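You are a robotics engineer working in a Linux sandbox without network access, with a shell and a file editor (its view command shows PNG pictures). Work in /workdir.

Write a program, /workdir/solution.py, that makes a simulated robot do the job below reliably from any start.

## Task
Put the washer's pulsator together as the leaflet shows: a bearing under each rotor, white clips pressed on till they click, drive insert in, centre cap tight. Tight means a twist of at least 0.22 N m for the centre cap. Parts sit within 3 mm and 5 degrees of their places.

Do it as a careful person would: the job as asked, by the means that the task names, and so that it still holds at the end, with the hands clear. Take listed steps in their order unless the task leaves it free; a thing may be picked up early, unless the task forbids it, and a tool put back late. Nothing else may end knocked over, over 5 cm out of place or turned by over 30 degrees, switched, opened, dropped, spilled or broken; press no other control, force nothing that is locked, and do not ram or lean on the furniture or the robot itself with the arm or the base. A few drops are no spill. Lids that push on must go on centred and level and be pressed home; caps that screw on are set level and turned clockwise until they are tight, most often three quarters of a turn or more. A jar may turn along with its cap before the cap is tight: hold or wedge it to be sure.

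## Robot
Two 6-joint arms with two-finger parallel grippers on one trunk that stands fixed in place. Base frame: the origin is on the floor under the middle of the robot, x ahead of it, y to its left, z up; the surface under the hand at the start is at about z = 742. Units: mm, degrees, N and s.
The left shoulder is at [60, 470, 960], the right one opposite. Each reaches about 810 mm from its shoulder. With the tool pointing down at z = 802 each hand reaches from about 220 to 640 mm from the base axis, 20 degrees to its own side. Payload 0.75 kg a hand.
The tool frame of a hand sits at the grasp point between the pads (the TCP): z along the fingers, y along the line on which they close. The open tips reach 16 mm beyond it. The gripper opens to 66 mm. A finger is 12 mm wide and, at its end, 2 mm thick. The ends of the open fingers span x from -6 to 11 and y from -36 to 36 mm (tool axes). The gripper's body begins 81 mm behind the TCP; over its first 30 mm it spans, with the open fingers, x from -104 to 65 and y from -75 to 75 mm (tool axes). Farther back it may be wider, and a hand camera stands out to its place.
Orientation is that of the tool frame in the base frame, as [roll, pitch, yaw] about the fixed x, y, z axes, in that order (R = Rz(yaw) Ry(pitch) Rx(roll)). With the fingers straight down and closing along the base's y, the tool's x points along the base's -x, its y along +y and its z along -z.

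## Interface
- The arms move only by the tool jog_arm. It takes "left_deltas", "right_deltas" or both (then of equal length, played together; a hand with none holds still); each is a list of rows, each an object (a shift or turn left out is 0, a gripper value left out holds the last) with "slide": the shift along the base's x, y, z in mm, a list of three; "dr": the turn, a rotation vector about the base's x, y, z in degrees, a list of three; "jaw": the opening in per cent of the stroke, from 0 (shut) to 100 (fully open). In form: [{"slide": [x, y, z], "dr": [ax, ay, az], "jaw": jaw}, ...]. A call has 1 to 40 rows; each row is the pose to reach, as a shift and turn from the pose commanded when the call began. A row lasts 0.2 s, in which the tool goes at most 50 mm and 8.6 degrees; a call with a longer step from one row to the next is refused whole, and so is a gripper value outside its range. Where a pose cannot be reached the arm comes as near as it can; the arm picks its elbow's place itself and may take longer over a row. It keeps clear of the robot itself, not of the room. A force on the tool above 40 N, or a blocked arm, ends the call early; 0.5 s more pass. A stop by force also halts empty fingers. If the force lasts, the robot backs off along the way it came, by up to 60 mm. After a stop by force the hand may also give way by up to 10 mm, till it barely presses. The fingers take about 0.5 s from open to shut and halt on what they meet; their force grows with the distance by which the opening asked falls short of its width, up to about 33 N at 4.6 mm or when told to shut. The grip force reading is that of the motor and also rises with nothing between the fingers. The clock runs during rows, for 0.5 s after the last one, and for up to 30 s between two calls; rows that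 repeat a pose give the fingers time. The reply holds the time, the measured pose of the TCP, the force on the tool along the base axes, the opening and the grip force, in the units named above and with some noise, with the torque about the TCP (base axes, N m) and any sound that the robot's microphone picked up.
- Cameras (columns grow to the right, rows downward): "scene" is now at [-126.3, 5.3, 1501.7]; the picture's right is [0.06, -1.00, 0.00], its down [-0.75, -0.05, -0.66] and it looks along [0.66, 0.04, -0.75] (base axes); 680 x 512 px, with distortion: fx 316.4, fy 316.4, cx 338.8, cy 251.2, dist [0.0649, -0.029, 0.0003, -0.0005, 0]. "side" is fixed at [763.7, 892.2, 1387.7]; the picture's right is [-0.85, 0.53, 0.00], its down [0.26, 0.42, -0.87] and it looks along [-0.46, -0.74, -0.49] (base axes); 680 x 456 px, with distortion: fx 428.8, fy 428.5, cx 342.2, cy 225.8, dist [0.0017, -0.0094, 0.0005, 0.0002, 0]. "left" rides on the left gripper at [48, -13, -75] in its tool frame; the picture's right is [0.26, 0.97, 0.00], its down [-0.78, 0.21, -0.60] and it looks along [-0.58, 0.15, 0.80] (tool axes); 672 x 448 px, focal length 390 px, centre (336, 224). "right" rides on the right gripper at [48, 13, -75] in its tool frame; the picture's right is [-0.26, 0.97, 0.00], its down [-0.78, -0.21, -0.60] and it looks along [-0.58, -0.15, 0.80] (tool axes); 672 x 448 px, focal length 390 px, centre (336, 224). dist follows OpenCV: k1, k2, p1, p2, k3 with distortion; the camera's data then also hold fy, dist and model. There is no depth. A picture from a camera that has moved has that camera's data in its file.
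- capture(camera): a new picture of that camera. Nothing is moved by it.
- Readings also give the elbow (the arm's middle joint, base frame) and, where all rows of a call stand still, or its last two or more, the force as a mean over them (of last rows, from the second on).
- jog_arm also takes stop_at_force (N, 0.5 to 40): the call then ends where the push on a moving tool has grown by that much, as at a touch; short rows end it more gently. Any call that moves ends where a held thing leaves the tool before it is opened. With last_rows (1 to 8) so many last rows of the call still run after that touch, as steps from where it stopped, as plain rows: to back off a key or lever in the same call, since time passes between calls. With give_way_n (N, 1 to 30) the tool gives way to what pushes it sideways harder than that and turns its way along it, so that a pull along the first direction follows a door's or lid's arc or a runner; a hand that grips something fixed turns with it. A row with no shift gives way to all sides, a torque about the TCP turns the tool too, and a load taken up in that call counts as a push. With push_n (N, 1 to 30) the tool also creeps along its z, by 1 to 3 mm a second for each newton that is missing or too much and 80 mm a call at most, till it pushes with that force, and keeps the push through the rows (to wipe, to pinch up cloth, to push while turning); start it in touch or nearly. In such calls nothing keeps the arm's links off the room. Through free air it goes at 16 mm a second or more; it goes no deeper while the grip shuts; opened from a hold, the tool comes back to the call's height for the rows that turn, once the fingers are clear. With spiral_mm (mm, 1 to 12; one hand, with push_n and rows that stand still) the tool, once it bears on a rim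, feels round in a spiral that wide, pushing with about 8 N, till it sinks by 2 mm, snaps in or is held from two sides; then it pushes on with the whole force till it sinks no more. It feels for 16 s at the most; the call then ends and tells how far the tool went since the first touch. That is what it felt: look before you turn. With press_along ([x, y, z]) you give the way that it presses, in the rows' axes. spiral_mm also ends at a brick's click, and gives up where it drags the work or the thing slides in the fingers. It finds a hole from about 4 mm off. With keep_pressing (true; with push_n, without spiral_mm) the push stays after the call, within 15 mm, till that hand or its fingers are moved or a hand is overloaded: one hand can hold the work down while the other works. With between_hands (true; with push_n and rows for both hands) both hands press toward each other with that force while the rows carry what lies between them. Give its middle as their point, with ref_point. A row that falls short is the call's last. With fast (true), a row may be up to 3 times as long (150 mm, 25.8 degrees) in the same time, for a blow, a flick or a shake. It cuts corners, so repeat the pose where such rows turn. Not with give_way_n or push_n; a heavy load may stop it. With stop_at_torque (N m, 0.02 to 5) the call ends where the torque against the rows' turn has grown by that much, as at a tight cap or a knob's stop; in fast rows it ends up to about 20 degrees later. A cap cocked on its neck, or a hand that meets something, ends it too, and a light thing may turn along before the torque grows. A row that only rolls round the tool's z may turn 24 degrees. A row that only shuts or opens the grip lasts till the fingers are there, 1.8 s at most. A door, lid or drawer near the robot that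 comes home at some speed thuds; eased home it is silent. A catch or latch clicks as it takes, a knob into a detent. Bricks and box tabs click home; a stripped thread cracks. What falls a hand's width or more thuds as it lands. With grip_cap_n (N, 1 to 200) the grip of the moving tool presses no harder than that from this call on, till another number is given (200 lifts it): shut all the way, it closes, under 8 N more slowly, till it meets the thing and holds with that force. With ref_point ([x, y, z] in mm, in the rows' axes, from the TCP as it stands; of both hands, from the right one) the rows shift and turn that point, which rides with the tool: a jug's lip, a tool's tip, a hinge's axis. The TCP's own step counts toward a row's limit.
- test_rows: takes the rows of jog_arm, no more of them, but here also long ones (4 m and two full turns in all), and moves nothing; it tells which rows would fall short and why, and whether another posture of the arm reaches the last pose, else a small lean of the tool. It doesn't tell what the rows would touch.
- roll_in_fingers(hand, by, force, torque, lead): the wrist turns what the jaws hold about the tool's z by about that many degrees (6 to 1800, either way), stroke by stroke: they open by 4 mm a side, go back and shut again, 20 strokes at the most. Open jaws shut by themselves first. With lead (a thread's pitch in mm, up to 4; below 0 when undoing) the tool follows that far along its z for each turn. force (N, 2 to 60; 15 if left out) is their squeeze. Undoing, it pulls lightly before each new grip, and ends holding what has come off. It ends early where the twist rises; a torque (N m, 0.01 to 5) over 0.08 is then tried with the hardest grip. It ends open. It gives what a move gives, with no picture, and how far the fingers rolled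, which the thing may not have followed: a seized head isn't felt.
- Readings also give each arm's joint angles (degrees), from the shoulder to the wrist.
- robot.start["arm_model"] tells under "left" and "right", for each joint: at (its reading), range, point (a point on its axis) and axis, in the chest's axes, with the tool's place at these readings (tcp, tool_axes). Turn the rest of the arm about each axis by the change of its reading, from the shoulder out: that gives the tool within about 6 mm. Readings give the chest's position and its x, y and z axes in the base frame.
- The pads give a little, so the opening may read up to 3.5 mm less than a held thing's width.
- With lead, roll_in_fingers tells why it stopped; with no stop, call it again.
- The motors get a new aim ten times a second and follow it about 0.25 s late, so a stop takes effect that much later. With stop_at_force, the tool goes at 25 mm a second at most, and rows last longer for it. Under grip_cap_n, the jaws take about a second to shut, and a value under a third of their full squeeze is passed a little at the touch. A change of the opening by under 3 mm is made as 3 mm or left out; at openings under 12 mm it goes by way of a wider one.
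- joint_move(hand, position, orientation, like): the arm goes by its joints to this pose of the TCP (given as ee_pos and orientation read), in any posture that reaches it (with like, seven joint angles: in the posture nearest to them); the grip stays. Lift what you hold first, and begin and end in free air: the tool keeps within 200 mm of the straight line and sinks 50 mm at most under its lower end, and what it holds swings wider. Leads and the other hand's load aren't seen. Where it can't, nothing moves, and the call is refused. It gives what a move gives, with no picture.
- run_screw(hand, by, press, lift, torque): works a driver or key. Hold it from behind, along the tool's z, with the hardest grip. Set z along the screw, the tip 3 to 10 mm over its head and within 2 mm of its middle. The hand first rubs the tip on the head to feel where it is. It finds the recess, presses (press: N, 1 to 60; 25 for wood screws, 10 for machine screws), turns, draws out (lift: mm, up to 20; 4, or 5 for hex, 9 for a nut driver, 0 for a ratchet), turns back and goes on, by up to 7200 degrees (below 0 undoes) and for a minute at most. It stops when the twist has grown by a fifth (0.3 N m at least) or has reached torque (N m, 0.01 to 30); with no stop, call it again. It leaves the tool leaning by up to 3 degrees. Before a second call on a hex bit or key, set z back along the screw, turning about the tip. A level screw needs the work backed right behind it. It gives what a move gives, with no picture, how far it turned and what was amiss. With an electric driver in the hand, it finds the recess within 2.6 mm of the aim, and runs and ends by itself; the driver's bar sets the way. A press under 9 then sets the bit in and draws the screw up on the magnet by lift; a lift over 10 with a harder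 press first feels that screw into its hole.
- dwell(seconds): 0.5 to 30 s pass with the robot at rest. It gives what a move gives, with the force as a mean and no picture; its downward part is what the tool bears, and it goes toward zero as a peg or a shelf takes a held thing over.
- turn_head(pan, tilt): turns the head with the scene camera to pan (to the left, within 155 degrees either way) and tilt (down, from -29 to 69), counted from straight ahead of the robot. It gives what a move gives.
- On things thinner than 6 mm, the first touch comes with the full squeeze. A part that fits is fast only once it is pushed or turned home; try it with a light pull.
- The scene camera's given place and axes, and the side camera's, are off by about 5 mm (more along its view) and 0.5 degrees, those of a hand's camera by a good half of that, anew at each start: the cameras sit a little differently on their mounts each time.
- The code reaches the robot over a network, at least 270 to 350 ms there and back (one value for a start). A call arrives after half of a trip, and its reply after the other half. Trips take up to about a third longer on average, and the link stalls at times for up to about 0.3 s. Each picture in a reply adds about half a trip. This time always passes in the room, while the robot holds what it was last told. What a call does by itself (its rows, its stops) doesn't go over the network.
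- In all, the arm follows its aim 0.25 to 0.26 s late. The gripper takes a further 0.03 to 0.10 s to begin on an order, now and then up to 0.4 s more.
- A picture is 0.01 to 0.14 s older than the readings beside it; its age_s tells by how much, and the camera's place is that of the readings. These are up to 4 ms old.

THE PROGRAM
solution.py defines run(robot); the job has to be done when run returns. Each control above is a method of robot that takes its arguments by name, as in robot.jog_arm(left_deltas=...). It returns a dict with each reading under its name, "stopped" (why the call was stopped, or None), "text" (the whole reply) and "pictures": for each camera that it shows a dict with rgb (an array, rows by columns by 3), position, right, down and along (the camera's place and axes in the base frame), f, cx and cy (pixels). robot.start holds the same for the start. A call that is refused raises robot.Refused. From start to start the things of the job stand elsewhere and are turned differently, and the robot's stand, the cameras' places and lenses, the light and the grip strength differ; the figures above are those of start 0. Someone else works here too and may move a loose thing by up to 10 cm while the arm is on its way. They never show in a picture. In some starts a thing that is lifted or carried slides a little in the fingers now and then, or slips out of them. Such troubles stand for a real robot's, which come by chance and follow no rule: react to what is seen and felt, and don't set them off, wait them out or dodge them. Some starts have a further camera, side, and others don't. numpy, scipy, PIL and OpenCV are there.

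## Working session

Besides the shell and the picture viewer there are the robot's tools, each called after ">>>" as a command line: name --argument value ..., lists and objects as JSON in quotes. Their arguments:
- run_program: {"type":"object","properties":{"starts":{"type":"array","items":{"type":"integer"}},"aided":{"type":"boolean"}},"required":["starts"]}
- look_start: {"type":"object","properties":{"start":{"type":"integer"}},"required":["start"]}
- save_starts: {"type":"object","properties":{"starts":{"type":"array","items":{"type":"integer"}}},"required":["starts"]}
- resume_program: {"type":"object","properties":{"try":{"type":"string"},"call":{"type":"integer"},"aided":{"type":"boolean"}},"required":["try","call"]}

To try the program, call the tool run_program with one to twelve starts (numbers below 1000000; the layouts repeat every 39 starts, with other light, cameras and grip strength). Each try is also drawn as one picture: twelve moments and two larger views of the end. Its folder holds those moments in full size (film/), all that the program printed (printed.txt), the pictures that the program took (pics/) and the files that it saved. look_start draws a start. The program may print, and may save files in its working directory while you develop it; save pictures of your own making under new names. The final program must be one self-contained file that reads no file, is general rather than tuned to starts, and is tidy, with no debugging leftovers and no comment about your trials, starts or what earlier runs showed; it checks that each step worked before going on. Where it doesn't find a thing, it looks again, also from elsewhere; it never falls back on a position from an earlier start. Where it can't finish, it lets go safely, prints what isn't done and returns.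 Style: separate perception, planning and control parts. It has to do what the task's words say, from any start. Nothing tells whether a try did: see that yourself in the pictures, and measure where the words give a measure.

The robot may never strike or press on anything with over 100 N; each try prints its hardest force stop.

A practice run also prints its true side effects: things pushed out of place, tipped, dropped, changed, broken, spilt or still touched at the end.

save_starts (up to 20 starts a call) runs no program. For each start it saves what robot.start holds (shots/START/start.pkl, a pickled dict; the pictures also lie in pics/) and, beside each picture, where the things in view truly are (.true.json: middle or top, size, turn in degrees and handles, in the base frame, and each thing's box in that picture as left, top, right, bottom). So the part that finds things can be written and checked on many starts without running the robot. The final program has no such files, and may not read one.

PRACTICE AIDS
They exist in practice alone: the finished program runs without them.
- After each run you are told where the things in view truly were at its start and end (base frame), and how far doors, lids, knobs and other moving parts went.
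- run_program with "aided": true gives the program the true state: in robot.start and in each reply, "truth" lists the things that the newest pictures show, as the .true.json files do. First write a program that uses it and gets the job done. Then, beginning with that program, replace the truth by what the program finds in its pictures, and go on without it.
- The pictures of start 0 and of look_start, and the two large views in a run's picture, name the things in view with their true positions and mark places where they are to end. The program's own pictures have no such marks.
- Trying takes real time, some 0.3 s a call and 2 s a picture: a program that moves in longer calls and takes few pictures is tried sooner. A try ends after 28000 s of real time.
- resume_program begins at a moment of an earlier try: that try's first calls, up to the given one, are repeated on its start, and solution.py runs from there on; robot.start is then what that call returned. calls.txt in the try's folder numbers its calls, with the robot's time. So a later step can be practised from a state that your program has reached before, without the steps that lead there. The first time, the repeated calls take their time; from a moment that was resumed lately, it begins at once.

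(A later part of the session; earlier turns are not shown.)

```bash
cd /workdir && cat src/60_arm.py src/70_work.py
```

```text
# ======================================================================================
# Control
# ======================================================================================

class Trouble(Exception):
    """A step did not work."""


class DiscLost(Trouble):
    """The disc does not show where it should."""


class Link:
    """The line to the robot; keeps its newest readings."""

    def __init__(self, robot):
        self.robot = robot
        self.readings = robot.start

    def call(self, name, **arguments):
        try:
            reply = getattr(self.robot, name)(**arguments)
        except self.robot.Refused as refusal:
            raise Trouble(f"{name} was refused: {refusal}") from refusal
        if "left_ee_pos" in reply:
            self.readings = reply
        return reply

    def view(self, camera):
        return View(self.call("capture", camera=camera)["pictures"][camera])

    def read_pose(self, side):
        roll, pitch, yaw = self.readings[f"{side}_orientation"]
        return Pose(self.readings[f"{side}_ee_pos"], rot(Z * yaw) @ rot(Y * pitch) @ rot(X * roll))


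def joint_friction(side, q):
    """How far each joint sags from its command, and how far friction holds it back when it moves."""
    tool, jac = forward(side, q, with_jacobian=True)
    upper, fore = np.sin(np.radians([q[1] + UPPER_ARM_CRANK, q[1] + q[2]]))
    load = upper + 0.83 * fore + 0.18 * (rot(-Z * q[0]) @ tool.axis)[0]
    sag = np.array([0, load, 0.27 * fore, -0.6 * jac[2, 3] / HAND, 0.07 - 0.33 * jac[2, 4] / HAND, 0])
    return sag, np.array([0.13, 0.46 + 0.48 * abs(load), 0.35, 0.12, 0.16, 0.12])


class Arm:
    """Moves one arm through true (calibrated) tool poses, leading its joints by their sag and friction."""

    STIFFNESS = np.array([50.0, 265.0, 250.0, 80.0, 130.0, 10.4]) * 1000    # N mm per radian
    ROW_SHIFT, ROW_TURN, ROWS = 48.0, 8.3, 40

    def __init__(self, link, side, calibration):
        self.link, self.side, self.calibration = link, side, calibration
        self.q = self._joints_at(link.read_pose(side))
        self._start_afresh()

    errors = property(lambda self: self.calibration.errors[self.side])
    pose = property(lambda self: self.errors.tool(self.q))
    target = property(lambda self: self.errors.tool(self.planned))
    opening = property(lambda self: self.link.readings[f"{self.side}_finger_gap"])
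    force = property(lambda self: np.array(self.link.readings.get(f"{self.side}_mean force")
                                           or self.link.readings[f"{self.side}_force"]))
    torque = property(lambda self: np.array(self.link.readings[f"{self.side}_torque"]))

    def _start_afresh(self):
        """Guesses the command from the readings; the next free move corrects the guess in full."""
        self.planned = self.turning_point = self.q
        self.way = np.zeros(6)
        self.aim = self._aim_for(self.q)
        self.trim_gain = 1.0

    def _joints_at(self, read):
        """The joint readings, sharpened by the finer reading of the tool's pose."""
        q = np.delete(np.array(self.link.readings[f"{self.side}_joint angles"], float), 2)
        q *= (-1, 1, 1, -1, 1, -1) if self.side == "left" else 1
        tool, jac = forward(self.side, q, with_jacobian=True)
        jac[:3] = np.radians(jac[:3])
        miss = np.r_[read.p - tool.p, rotvec(read.R @ tool.R.T)]
        return q + np.linalg.solve(jac.T @ jac + np.eye(6), jac.T @ miss)

    def look(self):
        """A picture from the hand's camera, with the camera's calibrated pose."""
        view = self.link.view(self.side)
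        self.q = self._joints_at(view.pose @ self.errors.given_mount.inverse())
        return View(view.picture, self.pose @ self.errors.mount, self.pose, self.opening)

    def _send(self, aims, opening=None, **options):
        """Plays commanded poses."""
        steps, last = [], self.aim
        for aim in aims:
            shift, turn = last.gap_to(aim)
            count = int(max(shift / self.ROW_SHIFT, turn / self.ROW_TURN)) + 1
            steps += [last.toward(aim, (i + 1) / count) for i in range(count)]
            last = aim
        jaw = {} if opening is None else {"jaw": float(np.clip(100 * opening / STROKE, 0, 100))}
        for first in range(0, len(steps), self.ROWS):
            batch = steps[first:first + self.ROWS]
            rows = [{"slide": (step.p - self.aim.p).tolist(), "dr": rotvec(step.R @ self.aim.R.T).tolist(), **jaw}
                    for step in batch]
            stopped = self.link.call("jog_arm", **{f"{self.side}_deltas": rows}, **options)["stopped"]
            self.aim, self.q = batch[-1], self._joints_at(self.link.read_pose(self.side))
            if stopped:
                self._start_afresh()
                raise Trouble(f"the {self.side} arm stopped: {stopped}")

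    def _aim_for(self, q, push=np.zeros(3)):
        """The command that brings the joints to q against their friction and, there, exerts a push (N)."""
        sag, friction = joint_friction(self.side, q)
        tool, jac = forward(self.side, q + self.errors.offsets(q), with_jacobian=True)
        wind = np.degrees(jac.T @ np.r_[push, np.cross(tool.R @ FINGERTIPS, push)] / self.STIFFNESS)
        return forward(self.side, q - sag + self.way * friction + wind)

    def follow(self, poses, opening=None, trim=np.eye(3), rest=2, push=np.zeros(3), **options):
        """Passes through the poses, one a row.

        trim projects the miss at the end onto the directions in which nothing holds the tool up:
        in those, the miss is the command's own error, and later moves make up for it.
        """
        aims = []
        for pose in poses:
            q = self.errors.readings(pose)
            travel, way = q - self.turning_point, self.way
            self.way = np.where(np.abs(travel) > 0.2 * joint_friction(self.side, q)[1], np.sign(travel), way)
            self.turning_point = np.where(travel * self.way > 0, q, self.turning_point)
            if (way != self.way)[1:3].any() and not aims:
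                aims.append(self._aim_for(self.planned, push))
            aims.append(self._aim_for(q, push))
            self.planned = q
        self._send(aims + aims[-1:] * rest, opening, **options)
        if trim is not None:
            self.aim = Pose(self.aim.p + self.trim_gain * trim @ (self.pose.p - self.target.p),
                            rot(self.trim_gain ** 2 * rotvec(self.pose.R @ self.target.R.T)) @ self.aim.R)
            self.trim_gain = max(0.4, 0.6 * self.trim_gain)

    def line(self, goal, step=20.0, **options):
        """Moves straight to a pose."""
        self.follow(straight_path(self.target, goal, step), **options)

    def creep(self, goal, step=3.0, give=4.0, **options):
        """Moves straight to a pose, a short step a call; returns False if the tool is held up on the way."""
        way = unit(goal.p - self.target.p)
        for pose in straight_path(self.target, goal, step):
            self.follow([pose], **options)
            if (pose.p - self.pose.p) @ way > give:
                return False
        return True

    def relax(self):
        """Takes all strain off the arm where it stands."""
        self.planned = self.turning_point = self.q
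        self.way = np.zeros(6)
        self._send([self._aim_for(self.q)] * 2)

    def press(self, pose, push, rows=3):
        """Builds up a push (N) at a pose where the tool is held up, with the joints ready to follow it."""
        self.planned = self.turning_point = self.errors.readings(pose)
        self.way = np.tanh((self.errors.readings(pose.shifted(unit(push))) - self.planned) / 0.015)
        aim = self._aim_for(self.planned, push)
        self._send([self.aim.toward(aim, (i + 1) / rows) for i in range(rows)] + [aim] * 2)

    def set_opening(self, opening, rest=1, **options):
        self._send([self.aim] * (1 + rest), opening, **options)


class Workplace:
    """What the robot knows of the bench, and the looks by which it learns it."""

    USUAL_HEIGHT = 780.0

    def __init__(self, robot):
        self.link = Link(robot)
        self.calibration = Calibration({side: self.link.read_pose(side).inverse() @ View(robot.start["pictures"][side]).pose
                                        for side in SIDES})
        self.arms = {side: Arm(self.link, side, self.calibration) for side in SIDES}
        self.parked = set()
        self.loose = []
        self.fitted = {}

    disc = property(lambda self: self.calibration.disc)

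    def room(self, without=None):
        if self.disc is None:
            return Room(Pose([1500, 0, self.USUAL_HEIGHT + 70]), [])
        return Room(self.disc, [part for part in self.loose + list(self.fitted.values()) if part is not without])

    def park(self, but=None):
        for side, arm in self.arms.items():
            if arm is not but and side not in self.parked:
                arm.follow(plan_travel(self.room(), side, arm.target, parking_pose(side)))
                self.parked.add(side)

    def travel(self, arm, goal, **options):
        """Takes an arm to a pose, with the other one out of its way."""
        self.park(but=arm)
        self.parked.discard(arm.side)
        arm.follow(plan_travel(self.room(), arm.side, arm.target, goal), rest=3, **options)

    def find_disc(self):
        """Finds the disc from the head, turning it if need be, and calibrates both arms on it."""
        for pan, tilt in ((0, 48), (30, 48), (-30, 48), (0, 62), (0, 35)):
            self.park()
            self.link.call("turn_head", pan=pan, tilt=tilt)
            rough = spot_disc(self.link.view("scene"), self.USUAL_HEIGHT)
            if rough is not None:
                self.calibration.start_at(rough)
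                if all(self._calibrate(arm) for arm in self.arms.values()):
                    return
        raise Trouble("the pulsator disc was not found")

    def _calibrate(self, arm):
        views, seen = [], 0
        for tool in calibration_poses(arm.side, self.disc, arm.errors.mount):
            self.travel(arm, tool, opening=STROKE)
            views.append(arm.look())
            camera = camera_over_disc(views[-1], self.disc, 60 if seen < 2 else 30)
            if camera is not None:
                self.calibration.sightings.append((arm.side, arm.q, camera))
                self.calibration.solve()
                seen += 1
        self.calibration.fingertips[arm.side] = find_fingertips(views)
        self.calibration.solve()
        log('calibrated', arm.side, seen, self.disc.p, arm.errors.values)  #dev
        return seen >= 2

    def sight_disc(self, view):
        """The disc's pose as a hand's view shows it, free of that arm's errors; or None."""
        camera = camera_over_disc(view, self.disc, 15)
        log('sight', *(('none',) if camera is None else rel(view.pose @ camera.inverse(), self.disc)))  #dev
        return None if camera is None else view.pose @ camera.inverse()

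    def look_at(self, point, distance, axis=Z, slant=0.0, unlike=()):
        """A view of a point from the hand that can best take it, or None; see plan_view."""
        room, best = self.room(), (np.inf, None, None)
        for side, arm in self.arms.items():
            cost, tool = plan_view(room, side, arm.q, point, distance, axis, slant, unlike)
            best = min(best, (cost + 0.6 * (side in self.parked), tool, arm), key=lambda option: option[0])
        _, tool, arm = best
        if arm is None:
            return None
        self.travel(arm, tool, opening=STROKE)
        return arm.look()

    def missing(self, kind):
        return sum(seat.kind is kind for seat in SEATS) > sum(part.kind is kind for part in self.room().parts)

    def search(self, kinds, hint):
        """Looks over the bench, from a hint outward and twice if need be, till no part of these kinds is missing."""
        for slant in (0.0, 25.0):
            places = places_to_search(self.disc)
            while len(places) > 12 and any(self.missing(kind) for kind in kinds):
                place = next_place(places, hint)
                view = self.look_at(place, 290, slant=slant)
                log('search', self.disc.inverse() @ place, len(places), view is not None)  #dev
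                done = np.linalg.norm(places - place, axis=1) < 50
                if view is not None:
                    done |= (view.shows(places[:, None] + circle(22, 0, 6)).all(1) & self.room().in_sight(view.pose.p, places)
                             & (np.linalg.norm(places - view.pose.p, axis=1) < 450))
                    self._note_new_parts(view)
                places = places[~done]

    def _note_new_parts(self, view):
        def is_new(point):
            return all(norm((point - part.pose.p)[:2]) > part.kind.radius + 4 for part in self.room().parts)

        for point, kinds in find_lumps(view, self.disc):
            if is_new(point) and any(self.missing(kind) for kind in kinds):
                suspect = recognise(view, point, self.disc, kinds)
                if suspect and is_new(suspect.pose.p):
                    part = self.inspect(suspect.pose.p, kinds)
                    if part and is_new(part.pose.p) and self.missing(part.kind):
                        self.loose.append(part)

    def inspect(self, point, kinds):
        """The part near a point, seen from close by; or None. Unless it plainly stands, two views have to agree."""
        axis, sights, seen = Z, [], []
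        while len(sights) < (5 if seen else 2):
            view = self.look_at(point, 150, axis, 27 + 18 * (1 - abs(axis[2])), sights)
            if view is None:
                break
            sights.append(unit(point - view.pose.p))
            part = recognise(view, point, self.disc, kinds)
            log_part('inspect', part, self.disc)  #dev
            if part:
                point, axis = part.pose.p, part.pose.axis
                agreed = any(other.kind is part.kind and norm(other.pose.p - point) < 10
                             and abs(other.pose.axis @ axis) > 0.94 and other.match + part.match > 1.15 for other in seen)
                end_shown = part.kind.two_way or abs(axis @ sights[-1]) > 0.45
                if (agreed and end_shown) or (abs(axis[2]) > 0.999 and part.match > 0.7):
                    return part
                seen.append(part)
        return None

    def examine(self, seat):
        """Looks whether a seat has its part; returns the part's level, or None."""
        point, sights = (self.disc @ seat.pose((seat.home + seat.mouth) / 2)).p, []
        self.fitted[seat] = Part(seat.kind, self.disc @ seat.pose(seat.mouth))
        disc_seen = False
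        while len(sights) < 3:
            view = self.look_at(point, 170, slant=42, unlike=sights)
            if view is None:
                break
            sights.append(unit(point - view.pose.p))
            disc = self.sight_disc(view)
            if disc is not None:
                disc_seen, level = True, find_on_seat(seat, view, disc)
                if level is not None:
                    self.fitted[seat].pose = self.disc @ seat.pose(level)
                    return level
        del self.fitted[seat]
        if not disc_seen:
            raise DiscLost("the disc is no longer where it was")
        return None
```

```bash
cd /workdir && cat src/80_fit.py
```

```text
@dataclass
class Hold:
    """A part in a hand; its pose is in the tool's frame."""

    arm: Arm
    kind: Kind
    pose: Pose
    gap: float

    @property
    def lasts(self):
        return self.arm.opening > min(self.gap, self.kind.grip_width) - 4

    def look(self):
        """Takes a picture, and measures anew how the part sits in the fingers."""
        if not self.lasts:
            raise Trouble(f"the {self.kind.name} slipped out of the fingers")
        view = self.arm.look()
        self.pose = find_in_fingers(self.kind, view, self.pose)
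        return view


class Fitter:
    """Takes the parts to their seats and makes them fast."""

    SIDEWAYS = np.diag([1.0, 1.0, 0.0])
    HARDEST_PUSH = 31.0
    TWIST_GRIP, TIGHT_TWIST = 25.0, 0.3

    def __init__(self, workplace):
        self.place = workplace
        self.hold = None
        self.hint = workplace.disc.p

    # ---- Carrying ----

    def bring(self, seat):
        """Leaves a part resting on its seat."""
        self.place.search([seat.kind], self.hint)
        parts = [part for part in self.place.loose if part.kind is seat.kind]
        for _ in range(5):
            transfer = self._choose(parts, self.place.disc @ seat.pose(seat.resting))
            if transfer is None:
                raise Trouble(f"no {seat.kind.name} was found within reach")
            log('==', seat.name, transfer.grip.side, transfer.grip.lean, transfer.cost, transfer.final, G['t'])  #dev
            self.pick(transfer)
            end = transfer.end.pose.spun(transfer.end.spin)
            if transfer.final:
                return self.set_on(seat, self.place.disc.R.T @ end.R)
            parts = [self.set_down(end)]
        raise Trouble(f"the {seat.kind.name} could not be turned the right way up")

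    def _choose(self, parts, goal):
        """The best transfer of one of these parts; one that has fallen on the disc goes first."""
        parts = [part for part in parts if ground_level(self.place.disc.inverse() @ part.pose.p) == 0] or parts
        for regrips in (0, 3):
            best = cheapest(filter(None, (plan_transfer(self.place.room(part), part, goal, regrips) for part in parts)))
            if best and best.cost < REGRIP_COST:
                break
        return best

    def pick(self, transfer):
        part, grip, arm = transfer.part, transfer.grip, self.place.arms[transfer.grip.side]

        def grasp():
            return part.pose.spun(transfer.start.spin) @ grip.tool

        self.hint = part.pose.p
        self.place.travel(arm, stand_off(grasp()), opening=STROKE)
        self.place.loose.remove(part)
        part = find_again(part, arm.look(), 15)
        for _ in range(3):
            if part is None:
                break
            arm.line(stand_off(grasp(), 14), step=10, opening=grip.width + 14)
            arm.creep(grasp(), step=3.5)
            part = find_again(part, arm.look(), 4)
            log('grasp miss', part and arm.pose.inverse() @ grasp().p)  #dev
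            if part and (np.abs(arm.pose.inverse() @ (grasp() @ FINGERTIPS) - FINGERTIPS) < (2.2, 4.0, 1.7)).all():
                break
        if part is None:
            raise Trouble(f"the {grip.kind.name} is no longer where it was")
        arm.set_opening(0, rest=2)
        log('gap', arm.opening)  #dev
        if not -4.5 < arm.opening - grip.width < 2.5:
            raise Trouble(f"the fingers did not close on the {grip.kind.name}")
        held = arm.pose.inverse() @ part.pose.spun(transfer.start.spin)
        self.hold = Hold(arm, part.kind, Pose(held.p * (1, 0, 1), swing(held.R[:, 1], grip.tool.R[1]) @ held.R), arm.opening)
        arm.line(arm.target.shifted(Z * 25), step=6)
        self.hold.look()

    def release(self):
        """Lets go without stirring the part, and draws back."""
        arm, self.hold = self.hold.arm, None
        arm.relax()
        arm.set_opening(arm.opening + 9, rest=3)
        arm.line(arm.target.shifted(unit(Z - arm.target.axis) * 30), step=6)

    def set_down(self, pose):
        """Puts the held part on the board, and returns it as it has come to lie."""
        arm, kind = self.hold.arm, self.hold.kind
        self.place.travel(arm, (pose @ self.hold.pose.inverse()).shifted(Z * 16))
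        self.hint = pose.p
        self.hold.look()
        tool = pose @ self.hold.pose.inverse()
        arm.creep(tool.shifted(Z * 6))
        arm.creep(tool.shifted(Z * -8), step=2.0, give=2.5, trim=None)
        self.release()
        part = self.place.inspect(pose.p, [kind])
        if part is None:
            raise Trouble(f"the {kind.name} did not stay where it was put")
        self.place.loose.append(part)
        return part

    # ---- Seating ----

    def _sight_disc(self, arm, look):
        """The disc as the hand sees it from where it is, or else from a little higher."""
        for _ in range(3):
            disc = self.place.sight_disc(look())
            if disc is not None:
                return disc
            arm.line(stand_off(arm.target, 25))
        raise DiscLost("the disc is no longer where it was")

    @staticmethod
    def _come_down(arm, goal, point, tolerance):
        """Lowers the tool to a pose, anew till a point of the tool's frame arrives that close to its line."""
        bias = np.zeros(3)
        for _ in range(5):
            arm.line(goal.shifted(Z * 15 + bias), step=8)
            arm.creep(goal.shifted(bias))
            miss = (arm.pose @ point - goal @ point) * (1, 1, 0)
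            log('come down', miss)  #dev
            if norm(miss) < tolerance:
                break
            bias -= miss / 2

    def set_on(self, seat, axes):
        """Centres the held part over its seat, with these axes in the disc's frame, and lowers it till it is in."""
        hold, arm = self.hold, self.hold.arm

        def tool_at(level):
            return disc @ Pose(seat.pose(level).p, axes) @ hold.pose.inverse()

        def level_now():
            return (disc.inverse() @ arm.pose @ hold.pose).p[2] - seat.kind.height / 2

        disc = self.place.disc
        self.place.travel(arm, tool_at(max(seat.mouth + 20, 42)))
        self.hint = disc @ seat.place
        for offset in [np.zeros(3)] * 2 + list(circle(1.2, 0, 5)):
            disc = self._sight_disc(arm, hold.look)
            if strain(arm.side, tool_at(seat.resting)) == np.inf and hold.pose.gap_to(Pose())[0] > 1e9:
                break
            foot = tool_at(0).inverse() @ (disc @ seat.place)
            self._come_down(arm, tool_at(seat.mouth + 3).shifted(offset), foot, 0.9)
            arm.creep(arm.target.shifted(Z * (seat.resting - seat.mouth - 7)), give=3.0, trim=None)
            log('lowered', level_now(), arm.force, (arm.pose @ foot - disc @ seat.place)[:2])  #dev
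            for push in (4.0, 8.0):
                if level_now() > seat.resting + 1 or seat.kind in (BEARING, CLIP):
                    arm.press(tool_at(level_now()).shifted(offset), -Z * push)
                    log('nudged', level_now(), arm.force, (arm.pose @ foot - disc @ seat.place)[:2])  #dev
            if level_now() < seat.entered:
                return self.release()
            arm.look(); log('MISSED', true_on(seat))  #dev
            arm.relax()
            arm.line(tool_at(seat.mouth + 18), step=5)
        raise Trouble(f"the {seat.name} did not go in")

    def press_home(self, seat, level):
        """Presses a part down from that level with the fingertips, harder and harder till it goes no farther."""
        kind, disc = seat.kind, self.place.disc

        def top(level):
            return disc @ (seat.place + Z * (level + kind.height))

        def level_now():
            return (disc.inverse() @ (arm.pose @ contact))[2] - kind.height

        plan = plan_press(self.place.room(self.place.fitted.get(seat)), kind, top(level), top(seat.home))
        if plan is None:
            raise Trouble(f"no hand can press on the {seat.name}")
        arm, tool = self.place.arms[plan[0]], plan[1]
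        contact = tool.inverse().p
        self.place.travel(arm, tool.shifted(top(level + 22)), opening=kind.press_opening)
        disc = self._sight_disc(arm, arm.look)
        self._come_down(arm, tool.shifted(top(level + 3)), contact, 1.3)
        arm.creep(arm.target.shifted(Z * -9), give=2.5, trim=None)
        push = 6.0
        while push <= self.HARDEST_PUSH:
            level = level_now()
            arm.press(tool.shifted(top(level)), -Z * push)
            log('press', push, level_now(), arm.force, (arm.pose @ contact - top(0))[:2], arm.opening)  #dev
            if level_now() < seat.home - 3.5:
                break
            if level - level_now() < 1:
                if level_now() < seat.home + 1.5 and kind is not CLIP:
                    break
                push += 3
        arm.relax()
        log('relaxed', level_now())  #dev
        arm.line(arm.target.shifted(Z * 35), step=8)

    def screw_tight(self, seat, level):
        """Turns the cap clockwise, stroke by stroke, till the twist rises well over that of the earlier strokes."""
        disc = self.place.disc
        plan = plan_strokes(self.place.room(self.place.fitted.get(seat)), disc @ seat.pose(2.0))
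        if plan is None:
            raise Trouble("no hand can turn the centre cap")
        grip, spins = plan
        arm = self.place.arms[grip.side]

        def tool_at(spin, level=3.5):
            return disc @ seat.pose(level).spun(spin) @ grip.tool

        self.place.travel(arm, tool_at(spins[0], 40), opening=STROKE)
        disc = self._sight_disc(arm, arm.look)
        arm.creep(tool_at(spins[0]), step=6)
        steps = np.array_split(spins[1:], len(spins) // 5)
        free_twists = np.full(len(steps), np.inf)
        for _ in range(int(1600 / (spins[0] - spins[-1])) + 1):
            arm.set_opening(0, rest=2, grip_cap_n=self.TWIST_GRIP)
            log('stroke', arm.opening, arm.pose.p - arm.target.p)  #dev
            if abs(arm.opening - CAP.grip_width) > 5:
                raise Trouble("the fingers did not close on the centre cap")
            tight = 0
            for i, step in enumerate(steps):
                arm.follow([tool_at(spin) for spin in step], trim=None, rest=0, push=-Z * 3)
                twist = (arm.torque + np.cross(arm.pose.p - disc.p, arm.force) / 1000)[2]
                log('  twist', twist, arm.force, arm.pose.p - arm.target.p, (arm.planned - arm.q)[5])  #dev
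                free_twists[i] = min(free_twists[i], twist, 0.2)
                tight = tight + 1 if twist > free_twists[i] + self.TIGHT_TWIST else 0
                if tight == 2:
                    break
            arm.relax()
            arm.set_opening(STROKE, grip_cap_n=200)
            if tight == 2:
                return arm.line(arm.target.shifted(Z * 35), step=8)
            arm.follow([tool_at(spin) for spin in np.linspace(spins[-1], spins[0], len(spins) * 2 // 3)])
        raise Trouble("the centre cap did not get tight")

    # ---- The whole step ----

    def recover(self):
        """Empties the hands and lifts them clear."""
        if self.hold:
            self.hint = self.hold.arm.pose.p
            if not self.hold.lasts:
                self.hold = None
        for arm in self.place.arms.values():
            if arm.side not in self.place.parked:
                arm.relax()
                if not self.hold:
                    arm.set_opening(max(arm.opening + 10, 32), grip_cap_n=200)
                arm.line(stand_off(arm.target, 30), step=8)
        if self.hold:
            self.set_down(plan_set_down(self.place.room(), self.hold.arm.side, self.hold.kind, self.hold.pose))

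    def fit(self, seat):
        """Gets a part home on its seat, and sees that it is."""
        troubled = False
        for _ in range(8):
            try:
                if troubled:
                    self.recover()
                level = self.place.examine(seat) if troubled else None
                if level is None:
                    self.bring(seat)
                    level = self.place.examine(seat)
                if level is None:
                    raise Trouble(f"the {seat.name} did not stay on its seat")
                if seat.kind in (CAP, CLIP) or level > seat.home + 1.5:
                    (self.screw_tight if seat.kind is CAP else self.press_home)(seat, level)
                    level = self.place.examine(seat)
                if level is None or level > seat.home + 1.5:
                    raise Trouble(f"the {seat.name} is not home")
                return
            except Trouble as trouble:
                print(f"{seat.name}: {trouble}")
                log('TROUBLE', trouble)  #dev
                troubled = True
        raise Trouble(f"the {seat.name} could not be fitted")


def run(robot):
    workplace, todo = Workplace(robot), list(SEATS)
    try:
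        workplace.find_disc()
        workplace.search(KINDS, workplace.disc @ (-Y * 300))
        fitter = Fitter(workplace)
        while todo:
            fitter.fit(todo[0])
            todo.pop(0)
    except Trouble as trouble:
        print(f"Stopped: {trouble}. Not done: {', '.join(seat.name for seat in todo)}.")
    finish(workplace, todo)  #dev
    workplace.park()
```

```bash
cd /workdir && cat src/30_find.py src/40_plan.py
```

```text
# ---- Loose parts ---------------------------------------------------------------------

TONES = {       # least and greatest lightness, warmth and greenness, as in View.tones
    INSERT: ((3.6, -0.15, -0.08), (6, 0.25, 0.1)), CLIP: ((4.9, -0.15, -0.08), (6, 0.16, 0.1)),
    CAP: ((3.6, -1.5, -0.3), (6, -0.2, 0.14)), ROTOR: ((3.6, -1.5, 0.05), (6, -0.06, 0.7)),
    BEARING: ((3.6, -0.05, -0.05), (6, 0.9, 0.3))}
LARGE, SMALL = (CAP, ROTOR), (INSERT, BEARING, CLIP)


def find_lumps(view, disc):
    """Points on bench, board and disc where a part may lie, each with the kinds that it may be of.

    Large parts show as patches of a cool colour, small ones as spots where edges run in all directions.
    """
    scale = view.focal[0] / (view.pose.p[2] - disc.p[2] + 15)

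    def blurred(image, size):
        return cv2.GaussianBlur(image.astype(np.float32), (0, 0), size * scale)

    cool = view.tones[..., 1] < -0.22
    edges = View({**view.picture, "rgb": cv2.medianBlur(view.rgb, int(7 * scale) | 1)}, view.pose).edges
    edges = edges * (blurred(cool, 3) < 0.1)[..., None]
    local, lumps = view.at(disc.inverse() @ view.pose), []
    for kinds, response, least in ((LARGE, blurred(cool, 14) - blurred(cool, 35), 0.25),
                                   (SMALL, blurred(np.linalg.norm(edges, axis=2), 8)
                                    - np.linalg.norm(blurred(edges, 8), axis=2), 0.08)):
        peaks = (response == ndimage.maximum_filter(response, int(20 * scale))) & (response > least)
        for pixel in np.argwhere(peaks)[:, ::-1]:
            point = local.on_level(pixel, 8.0)
            if ground_level(point) < 0:
                point = local.on_level(pixel, BOARD_TOP + 4)
            if -250 < point[0] < 250 and abs(point[1]) < 600 and view.shows(disc @ point):
                lumps.append((disc @ point, kinds))
    return lumps


def resting_poses(kind, view, point, disc):
    """Ways in which a part may lie where a view shows a point."""
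    local = disc.inverse() @ point
    levels = set(ground_level(local + circle(22, 0, 8)))
    if kind is BEARING and np.linalg.norm((BOARD_PINS - local)[:, :2], axis=1).min() < 18:
        levels = {BOARD_TOP + 4}
    for level, tilt in product(levels, kind.tilts):
        if tilt % 90 and level > min(levels):
            continue
        middle = view.on_level(view.project(point), disc.p[2] + level + kind.rest_height(tilt))
        turn = 180 if kind.two_way and tilt == 90 else 360 if tilt % 180 else 60 if kind.six_sided else 1
        for yaw in range(0, turn, 15 if turn < 360 else 30 if tilt == 90 else 45):
            yield Pose(middle, rot(Z * yaw) @ rot(Y * tilt)).spun(30 * kind.six_sided)


def lies_level(pose):
    return abs(wrap(angle_between(pose.axis, Z), 90)) < 2


def refit(kind, view, pose):
    """The part that matches a view best, near a resting pose."""
    tilt, height = (0.05, 1.5) if lies_level(pose) else (12, 3)
    turn = 15 if kind.six_sided or abs(pose.axis[2]) < 0.999 else 0.05
    scale = view.focal[0] / norm(pose.p - view.pose.p)
    reaches = np.maximum(2, np.array([0.24, 0.2, 0.14, 0.08, 0]) * min(kind.radius, 18) * scale)
    pose = kind.outline.fit([view], pose, pose, (20, 20, height, tilt, tilt, turn), reaches=reaches)
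    return Part(kind, pose, float(kind.outline.match(view, pose)[0]))


def plausible(part, view, disc):
    """Whether a part is mostly in view, has its kind's colour, and rests on the ground clear of hub and ribs."""
    kind, local = part.kind, disc.inverse() @ part.pose
    inner = part.pose @ (0.65 * kind.hull)
    if view.shows(part.pose @ kind.hull).mean() < 0.75 or not view.shows(inner).any():
        return False
    tones = np.median(sample(view.tones, view.project(inner[view.shows(inner)])[None])[0], 0)
    hull = local @ kind.hull
    sunk = (ground_level(hull, -6.0) - hull[:, 2]).max()
    foot = hull[hull[:, 2] < hull[:, 2].min() + 2].mean(0)
    afloat = foot[2] - ground_level(foot, 3.0) - 4 * (kind is BEARING)
    tilt = angle_between(local.axis, Z)
    return ((tones > TONES[kind][0]).all() and (tones < TONES[kind][1]).all() and max(sunk, afloat) < 7
            and np.abs(np.array(kind.tilts) - tilt).min() < 25
            and np.linalg.norm((RIBS - local.p)[:, :2], axis=1).min() > 5 and norm(local.p[:2]) > 25)


def recognise(view, point, disc, kinds, reach=14.0):
    """The part that explains the most edges near a point; or None."""
    def merit(part):
        length = part.kind.outline.trace(view, part.pose)[3].sum() * norm(part.pose.p - view.pose.p)
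        return (part.match + 0.05 * lies_level(part.pose) - 0.35) * length ** 0.8

    parts = []
    for kind in kinds:
        poses = kind.outline.slide(view, list(resting_poses(kind, view, point, disc)), reach, keep_height=True)
        poses = [pose for pose in poses if lies_level(pose)][:4] + [pose for pose in poses if not lies_level(pose)][:3]
        parts += [refit(kind, view, pose) for pose in poses]
    return max((part for part in parts if part.match > 0.5 and plausible(part, view, disc)), key=merit, default=None)


def find_again(part, view, reach):
    """A part as a new view shows it within reach (mm) of its known place; or None."""
    slid = part.kind.outline.slide(view, [part.pose], reach, keep_height=True)[0]
    found = max((refit(part.kind, view, pose) for pose in (part.pose, slid)), key=lambda fit: fit.match)
    log('again', found.pose.p - part.pose.p, rotvec(found.pose.R @ part.pose.R.T), found.match)  #dev
    dump(tag='fit', kind=part.kind.name, pose=found.pose, what='again')  #dev
    return found if found.match > 0.5 else None


def find_in_fingers(kind, view, held):
    """A part's pose in the tool's frame, after it may have slid or swung from the pose in which it was held."""
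    expected, outline = view.tool @ held, kind.outline
    kept = outline.fit([view], expected, expected, (1.5, 1.5, 0.15, 0.1, 0.1, 0.5), expected.R)
    swung = [expected.turned(rot(view.tool.R[:, 1] * angle), view.tool @ FINGERTIPS) for angle in range(-40, 41, 10)]
    moved = max((outline.fit([view], pose, pose, (3, 1.5, 3, 1, 5, 1), view.tool.R)
                 for pose in [kept] + outline.slide(view, swung, 7.0)[:3]), key=lambda pose: outline.match(view, pose)[0])
    pose = moved if outline.match(view, moved)[0] > outline.match(view, kept)[0] + 0.08 else kept
    log_hand(kind, view, expected, kept, moved, pose is moved)  #dev
    return view.tool.inverse() @ pose


def find_on_seat(seat, view, disc):
    """The level at which a slanted view shows a part on its seat; or None."""
    outline = seat.kind.outline.above(1.0 if seat.kind is INSERT else -np.inf)
    levels = np.arange(seat.home - 3, seat.mouth + 9, 0.25)
    rough = disc @ seat.pose(max(levels, key=lambda level: outline.match(view, disc @ seat.pose(level))[0]))
    pose = outline.fit([view], rough, rough, (0.1, 0.1, 3, 0.3, 0.3, 1))
    level, match = (disc.inverse() @ pose.p)[2] - seat.kind.height / 2, outline.match(view, pose)[0]
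    log('on seat', seat.name, level, match, 'TRUE', true_on(seat))  #dev
    dump(tag='fit', kind=seat.kind.name, pose=pose, what='seat', disc=disc, seat=seat.name)  #dev
    return level if match > 0.45 else None


# ======================================================================================
# Planning
# ======================================================================================

HAND_CORNERS = np.array([(x, y * mirror, z) for mirror in (1, -1) for x, y, z in (
    (65, 35, -78), (30, 75, -81), (-35, 75, -81), (-104, 35, -103), (-104, 35, -145), (65, 35, -125),
    (35, 75, -125), (-35, 75, -125), (35, 35, -230), (-35, 35, -230))], float)
HAND_FACES = np.unique(ConvexHull(HAND_CORNERS).equations.round(4), axis=0)
TIP_CORNERS = np.array([(x, y, 0.0) for x in (-1, 1) for y in (-1, 1)])
PLATE_FRONT, PLATE_TOP = 182.0, 835.0     # of the plate that carries the arms
TRAVEL_LEVEL = 80.0


def straight_path(start, goal, step):
    shift, turn = start.gap_to(goal)
    count = int(max(shift / step, turn / min(7.0, step)) - 0.01) + 1
    return [start.toward(goal, (i + 1) / count) for i in range(count)]


def stand_off(tool, distance=40.0):
    return tool.shifted(-tool.axis * distance)


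def fixed_obstacles():
    """Points of the disc's frame on disc, pegs, ribs, board's edge, and on what stands at the back of the bench."""
    depth, width = BOARD_HALF
    edge = ([(x, y, BOARD_TOP) for x in (-depth, depth) for y in np.arange(-width, width, 5)]
            + [(x, y, BOARD_TOP) for y in (-width, width) for x in np.arange(-depth, depth, 5)])
    leaflet = [(238 + 0.4 * up, y, BENCH_TOP + up) for up in range(0, 281, 28) for y in range(-240, 241, 40)]
    laundry = [(x, y, BENCH_TOP + 65) for x in (240, 280, 320) for y in range(-600, 601, 40) if abs(y) > 250]
    return np.vstack([circle(DISC_RADIUS, 0.0, 160), circle(21, HUB_TOP, 24), RIBS, edge, leaflet, laundry]
                     + [peg + circle(4, z, 4) for peg in PEGS for z in (15, PEG_SHOULDER, PEG_TOP)]
                     + [pin + circle(4, 12, 4) for pin in BOARD_PINS])


class Room:
    """What a hand has to keep clear of."""

    FIXED = fixed_obstacles()
    ROBOT = np.vstack([[(x, y, PLATE_TOP) for x in (130, PLATE_FRONT) for y in range(-600, 601, 30)]]
                      + [SHOULDER[side] + circle(85, -60.0, 16) for side in SIDES])

    def __init__(self, disc, parts):
        self.disc, self.to_disc, self.parts = disc, disc.inverse(), parts
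        self.points = np.vstack([disc @ self.FIXED, self.ROBOT] + [part.pose @ part.kind.hull for part in parts])

    def clearance(self, tool, opening):
        """Free space around the fingers and around the rest of the hand."""
        points = tool.inverse() @ self.points[((self.points - tool.p) ** 2).sum(1) < 250 ** 2]
        near = points[points[:, 2] > -81]
        near[:, 1] = np.abs(near[:, 1])
        fingers = outside_finger(near, 1, opening).max(1).min(initial=50)
        body = (points @ HAND_FACES[:, :3].T + HAND_FACES[:, 3]).max(1).min(initial=50)
        corners = self.to_disc @ (tool @ HAND_CORNERS)
        tips = self.to_disc @ (tool @ (FINGERTIPS + TIP_CORNERS * (5, opening / 2 + 2, 0)))
        return (min(fingers, 2 * (tips[:, 2] - ground_level(tips)).min()),
                min(body, (corners[:, 2] - ground_level(corners, 8.0)).min()))

    def in_sight(self, eye, points):
        """Which points are hidden from an eye by neither the robot's own plate nor the disc."""
        def passing(height):
            return points + (eye - points) * (height - points[..., 2:]) / (eye - points)[..., 2:]

        past_disc = np.linalg.norm(passing(self.disc.p[2]) - self.disc.p, axis=-1) > DISC_RADIUS + 8
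        return (passing(PLATE_TOP)[..., 0] > PLATE_FRONT + 12) & (past_disc | (points[..., 2] > self.disc.p[2] - 3))

    def crowding(self, tool, opening):
        """Cost of a pose for its nearness to things."""
        fingers, body = self.clearance(tool, opening)
        if fingers < 1.5 or body < 6:
            return np.inf
        return max(0, 6 - fingers) ** 2 / 10 + max(0, 20 - body) ** 2 / 150


def strain(side, tool, pressing=False):
    """Cost of a pose for its nearness to the ends of the arm's reach and of its joints."""
    reach = stretch(side, tool)
    if reach > 590:
        return np.inf
    q = inverse(side, tool)
    spare = np.array([((64 if pressing else 67.5) - q[1]) / 8, (168 - q[2]) / 25, (120 - abs(q[3])) / 50,
                      (q[4] - 16) / 20, (119 - q[4]) / 10, (166 - abs(q[5])) / 5, (590 - reach) / 35])
    return np.inf if spare.min() < 0 else float((np.maximum(1 - spare, 0) ** 2).sum())


@dataclass(frozen=True)
class Grip:
    """A way to hold a part: the fingers lean from its axis, and come from its top or from below."""

    side: str
    kind: Kind
    lean: int
    from_below: bool = False
    on_corners: bool = False

    @property
    def width(self):
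        wide = self.on_corners or (self.from_below and not self.kind.six_sided)
        return 2 * self.kind.radius if wide else self.kind.grip_width

    @property
    def cost(self):
        return ((self.lean + 12) / 35) ** 2 + 2 * self.on_corners

    @cached_property
    def tool(self):
        """The tool's pose in the part's frame, with the fingers closing along its y."""
        axes = hand_axes(0, self.lean)
        tool = Pose(Z * self.kind.grip_level - axes @ FINGERTIPS, axes)
        return UPSIDE_DOWN @ tool if self.from_below else tool


@dataclass
class Stance:
    """A part's pose, and the spin about its axis from which a grip takes it there."""

    cost: float
    pose: Pose = None
    spin: float = 0.0


LEANS = range(-90, 91, 5)
NOWHERE = Stance(np.inf)
REGRIP_COST = 6.0


def cheapest(options, default=None):
    return min(options, key=lambda option: option.cost, default=default)


def stances(room, kind, poses, spare):
    """For each grip that can hold a part at one of these poses, with the fingers that much wider, the best stance."""
    best = {}
    for pose, side, lean, from_below in product(poses, SIDES, LEANS, (False, True)):
        tilt = angle_between(pose.axis, -Z if from_below else Z)
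        if abs(tilt - abs(lean)) > 60:
            continue
        grip = Grip(side, kind, lean, from_below)
        for spin in range(0, 360, 30 if kind.six_sided or tilt > 80 else 15):
            tool = pose.spun(spin) @ grip.tool
            cost = strain(side, tool) if tool.axis[2] < -0.5 else np.inf
            if cost < np.inf:
                key = replace(grip, on_corners=kind.six_sided and spin % 60 > 0)
                cost += 12 * tool.R[2, 1] ** 2 + strain(side, tool.shifted(Z * 50)) / 4
                if cost < best.get(key, NOWHERE).cost:
                    cost += room.crowding(tool, min(STROKE, key.width + spare))
                    if cost < np.inf and tool.axis[2] > -0.9:
                        cost += room.crowding(stand_off(tool), STROKE)
                    best[key] = cheapest([best.get(key, NOWHERE), Stance(cost, pose, spin)])
    return {grip: stance for grip, stance in best.items() if stance.cost < np.inf}


def free_spots(room, kind, tilt):
    """Poses on the board, well away from other things, in which a part can be set down at that tilt."""
    others = [(room.disc.p, DISC_RADIUS - 15)] + [(pin, 12.0) for pin in room.disc @ BOARD_PINS]
    others += [(part.pose.p, part.kind.radius + 5) for part in room.parts]
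    front = kind.radius + (30 if tilt else 10) - BOARD_HALF[0]
    spots = [room.disc @ np.array([x, y * mirror, BOARD_TOP + kind.rest_height(tilt)]) for mirror in (1, -1) for x, y in (
        (front, 95), (front, 135), (-70, 168), (front, 280), (-50, 265), (-50, 350), (30, 175), (30, 290))]
    return [Pose(spot, rot(Z * yaw) @ rot(Y * tilt)) for spot in spots for yaw in range(0, 360, 30 if tilt else 360)
            if all(norm((spot - middle)[:2]) > kind.radius + radius + 20 for middle, radius in others)]


@dataclass
class Transfer:
    """One pick and place; cost counts those that have to follow it as well."""

    cost: float
    part: Part
    grip: Grip
    start: Stance
    end: Stance
    final: bool


def plan_transfer(room, part, goal, regrips):
    """The first transfer of the best way to a goal with up to that many regrips, by either arm; or None.

    Between two transfers the part rests on the board: upright, or on its side if it has to be turned over.
    """
    kind = part.kind
    finals = stances(room, kind, [goal, goal @ UPSIDE_DOWN] if kind.two_way else [goal], 9)
    ends = dict(finals)
    if regrips:
        spots = free_spots(room, kind, 0)
        if part.pose.axis[2] < 0.5:
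            spots += free_spots(room, kind, 90)
        rests = [stances(room, kind, [spot], 14) for spot in spots]
        for _ in range(regrips):
            onward = [min((stance.cost + grip.cost + ends.get(grip, NOWHERE).cost for grip, stance in rest.items()),
                          default=np.inf) for rest in rests]
            for rest, more in zip(rests, onward):
                for grip, stance in rest.items():
                    ends[grip] = cheapest([ends.get(grip, NOWHERE), replace(stance, cost=stance.cost + REGRIP_COST + more)])
    best = cheapest(Transfer(start.cost + grip.cost + ends[grip].cost, part, grip, start, ends[grip],
                             ends[grip] is finals.get(grip))
                    for grip, start in stances(room, kind, [part.pose], 12).items() if grip in ends)
    return best if best and best.cost < np.inf else None


def plan_set_down(room, side, kind, held):
    """A pose on the board for a part that is held in any way, upright if possible."""
    for tilt in (0, 90, 180):
        options = [Stance(strain(side, tool) + tool.axis[2] + room.crowding(tool, min(STROKE, 2 * kind.radius + 12)), pose)
                   for spot in free_spots(room, kind, tilt) for pose in (spot.spun(spin) for spin in range(0, 360, 30))
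                   for tool in [pose @ held.inverse()] if tool.axis[2] < -0.5]
        if cheapest(options, NOWHERE).cost < np.inf:
            return cheapest(options).pose
    return None


def plan_press(room, kind, top, bottom):
    """The arm, and its tool's pose relative to the point it bears on, to press a part's top down between two points."""
    best = (np.inf, None)
    for side, facing, lean in product(SIDES, range(0, 360, 15), range(-48, 49, 8)):
        axes = hand_axes(facing, lean)
        tool = Pose(-axes @ (FINGERTIPS + X * 4.2 * np.sign(lean)), axes)
        cost = (lean / 25) ** 2 + (lean > 0) / 2 + sum(strain(side, tool.shifted(end), True) for end in (top, bottom))
        if cost < best[0]:
            cost += strain(side, tool.shifted(top + Z * 40)) / 4 + room.crowding(tool.shifted(bottom), kind.press_opening + 8)
            best = min(best, (cost, (side, tool)), key=lambda option: option[0])
    return best[1]


def plan_strokes(room, cap):
    """The grip, and the spins from first to last, of the longest clockwise stroke on the cap; or None."""
    best = (0.0, None)
    for side, lean in product(SIDES, range(-45, 50, 5)):
        grip, stroke, last_roll = Grip(side, CAP, lean), [], 0.0
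        for spin in range(720, 0, -5):
            tool = cap.spun(spin) @ grip.tool
            cost = strain(side, tool) + strain(side, tool.shifted(Z * 40)) / 4
            roll = inverse(side, tool)[5]
            free = cost < 1.2 and abs(roll - last_roll) < 30 and cost + room.crowding(tool, STROKE) < 2.5
            stroke, last_roll = stroke[-36:] + [spin] if free else [], roll
            merit = min(len(stroke), 25) + len(stroke) / 3 - abs(lean + 5) / 6
            if len(stroke) > 4 and merit > best[0]:
                best = (merit, (grip, stroke))
    return best[1]


def plan_view(room, side, near, point, distance, axis, slant, unlike):
    """The cost and the pose of the tool to see a point along a line that is slanted from an axis.

    near is a set of joint angles to stay close to, unlike a list of lines of sight to stay away from.
    """
    mirror = 1 if side == "right" else -1
    eye, along = np.array([48, 13 * mirror, -75]), unit([-0.48, -0.14 * mirror, 0.86])
    best = (np.inf, None)
    for facing, lean, farther in product(range(0, 360, 15), range(-75, 41, 10), (0, 60, 140)):
        axes = hand_axes(facing, lean)
        tool, sight = Pose(point - axes @ (eye + along * (distance + farther)), axes), axes @ along
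        cost = (((abs(wrap(angle_between(sight, axis), 180)) - slant) / 15) ** 2 + farther / 40
                + (max(0, angle_between(sight, -Z) - 45) / 8) ** 2 + 6 * any(sight @ other > 0.9 for other in unlike))
        if cost < best[0] and (tool @ FINGERTIPS)[2] > max(room.disc.p[2] + 20, point[2] + 30):
            cost += strain(side, tool) / 2 + 20 * (not room.in_sight(tool @ eye, point))
            if cost < best[0]:
                cost += norm(inverse(side, tool) - near) / 250
                if cost < best[0] and min(room.clearance(tool, STROKE)) > 20:
                    best = (cost, tool)
    return best


def places_to_search(disc):
    """A grid of points just over bench, board and disc."""
    grid = np.array(list(product(range(-220, 231, 30), range(-570, 571, 30), [0.0])))
    places = disc @ (grid + np.outer(ground_level(grid) + 8, Z))
    return places[places[:, 0] > PLATE_FRONT]


def next_place(places, hint):
    """The place that has the most others around it, with a leaning toward a hint."""
    company = cKDTree(places).query_ball_point(places, 110, return_length=True)
    return places[np.argmax(np.log(company) - np.linalg.norm(places - hint, axis=1) / 150)]


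def calibration_poses(side, disc, mount):
    """Tool poses, as unlike as may be, from which the hand's camera sees the disc."""
    outward = heading(disc.p - SHOULDER[side])
    for facing, lean, distance in ((-150, -15, 330), (-150, -30, 220), (-70, 0, 230), (0, 15, 260), (70, 0, 230),
                                   (150, -60, 420), (150, -30, 200)):
        axes = hand_axes(outward + facing, lean)
        tool = Pose(disc.p - axes @ (mount @ (Z * distance)), axes)
        tool = tool.shifted(Z * max(0, disc.p[2] + 90 - tool.p[2]))
        while stretch(side, tool) > 580:
            tool = tool.shifted(rot(Z * outward) @ X * -5)
        yield tool


def parking_pose(side):
    return Pose(SHOULDER[side] * (1, 1.12, 1) + (190, 0, 10), hand_axes(0, 0))


def plan_travel(room, side, start, goal):
    """Poses, one a row, that lead up from the start, across by the joints and down to the goal."""
    def raised(pose, more=0.0):
        pose = pose.shifted(Z * max(0, room.disc.p[2] + TRAVEL_LEVEL + more - (pose @ FINGERTIPS)[2]))
        wrist = pose.p - pose.axis * HAND - SHOULDER[side]
        return pose.shifted(-unit(wrist) * max(0, norm(wrist) - 594))

    high_start, high_goal = raised(start), raised(goal)
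    first, last = inverse(side, high_start), inverse(side, high_goal)
    best = (-np.inf, None)
    for tuck in (0, 50, 100, 160):
        across = [high_start]
        for share in np.linspace(0, 1, int(np.abs(last - first).sum()) + 2):
            pose = forward(side, first + share * (last - first))
            bulge = tuck * np.sin(np.pi * share)
            pose = raised(pose.shifted(-rot(Z * heading(pose.p - SHOULDER[side]))[:, 0] * bulge), bulge / 2)
            shift, turn = across[-1].gap_to(pose)
            if shift > 28 or turn > 6.8:
                across.append(pose)
        free = min((min(room.clearance(pose, STROKE)) for pose in across[1:]), default=50)
        if free > best[0] + 2:
            best = (free, across[1:])
        if free > 28:
            break
    return straight_path(start, high_start, 20) + best[1] + [high_goal] * 2 + straight_path(high_goal, goal, 15)
```

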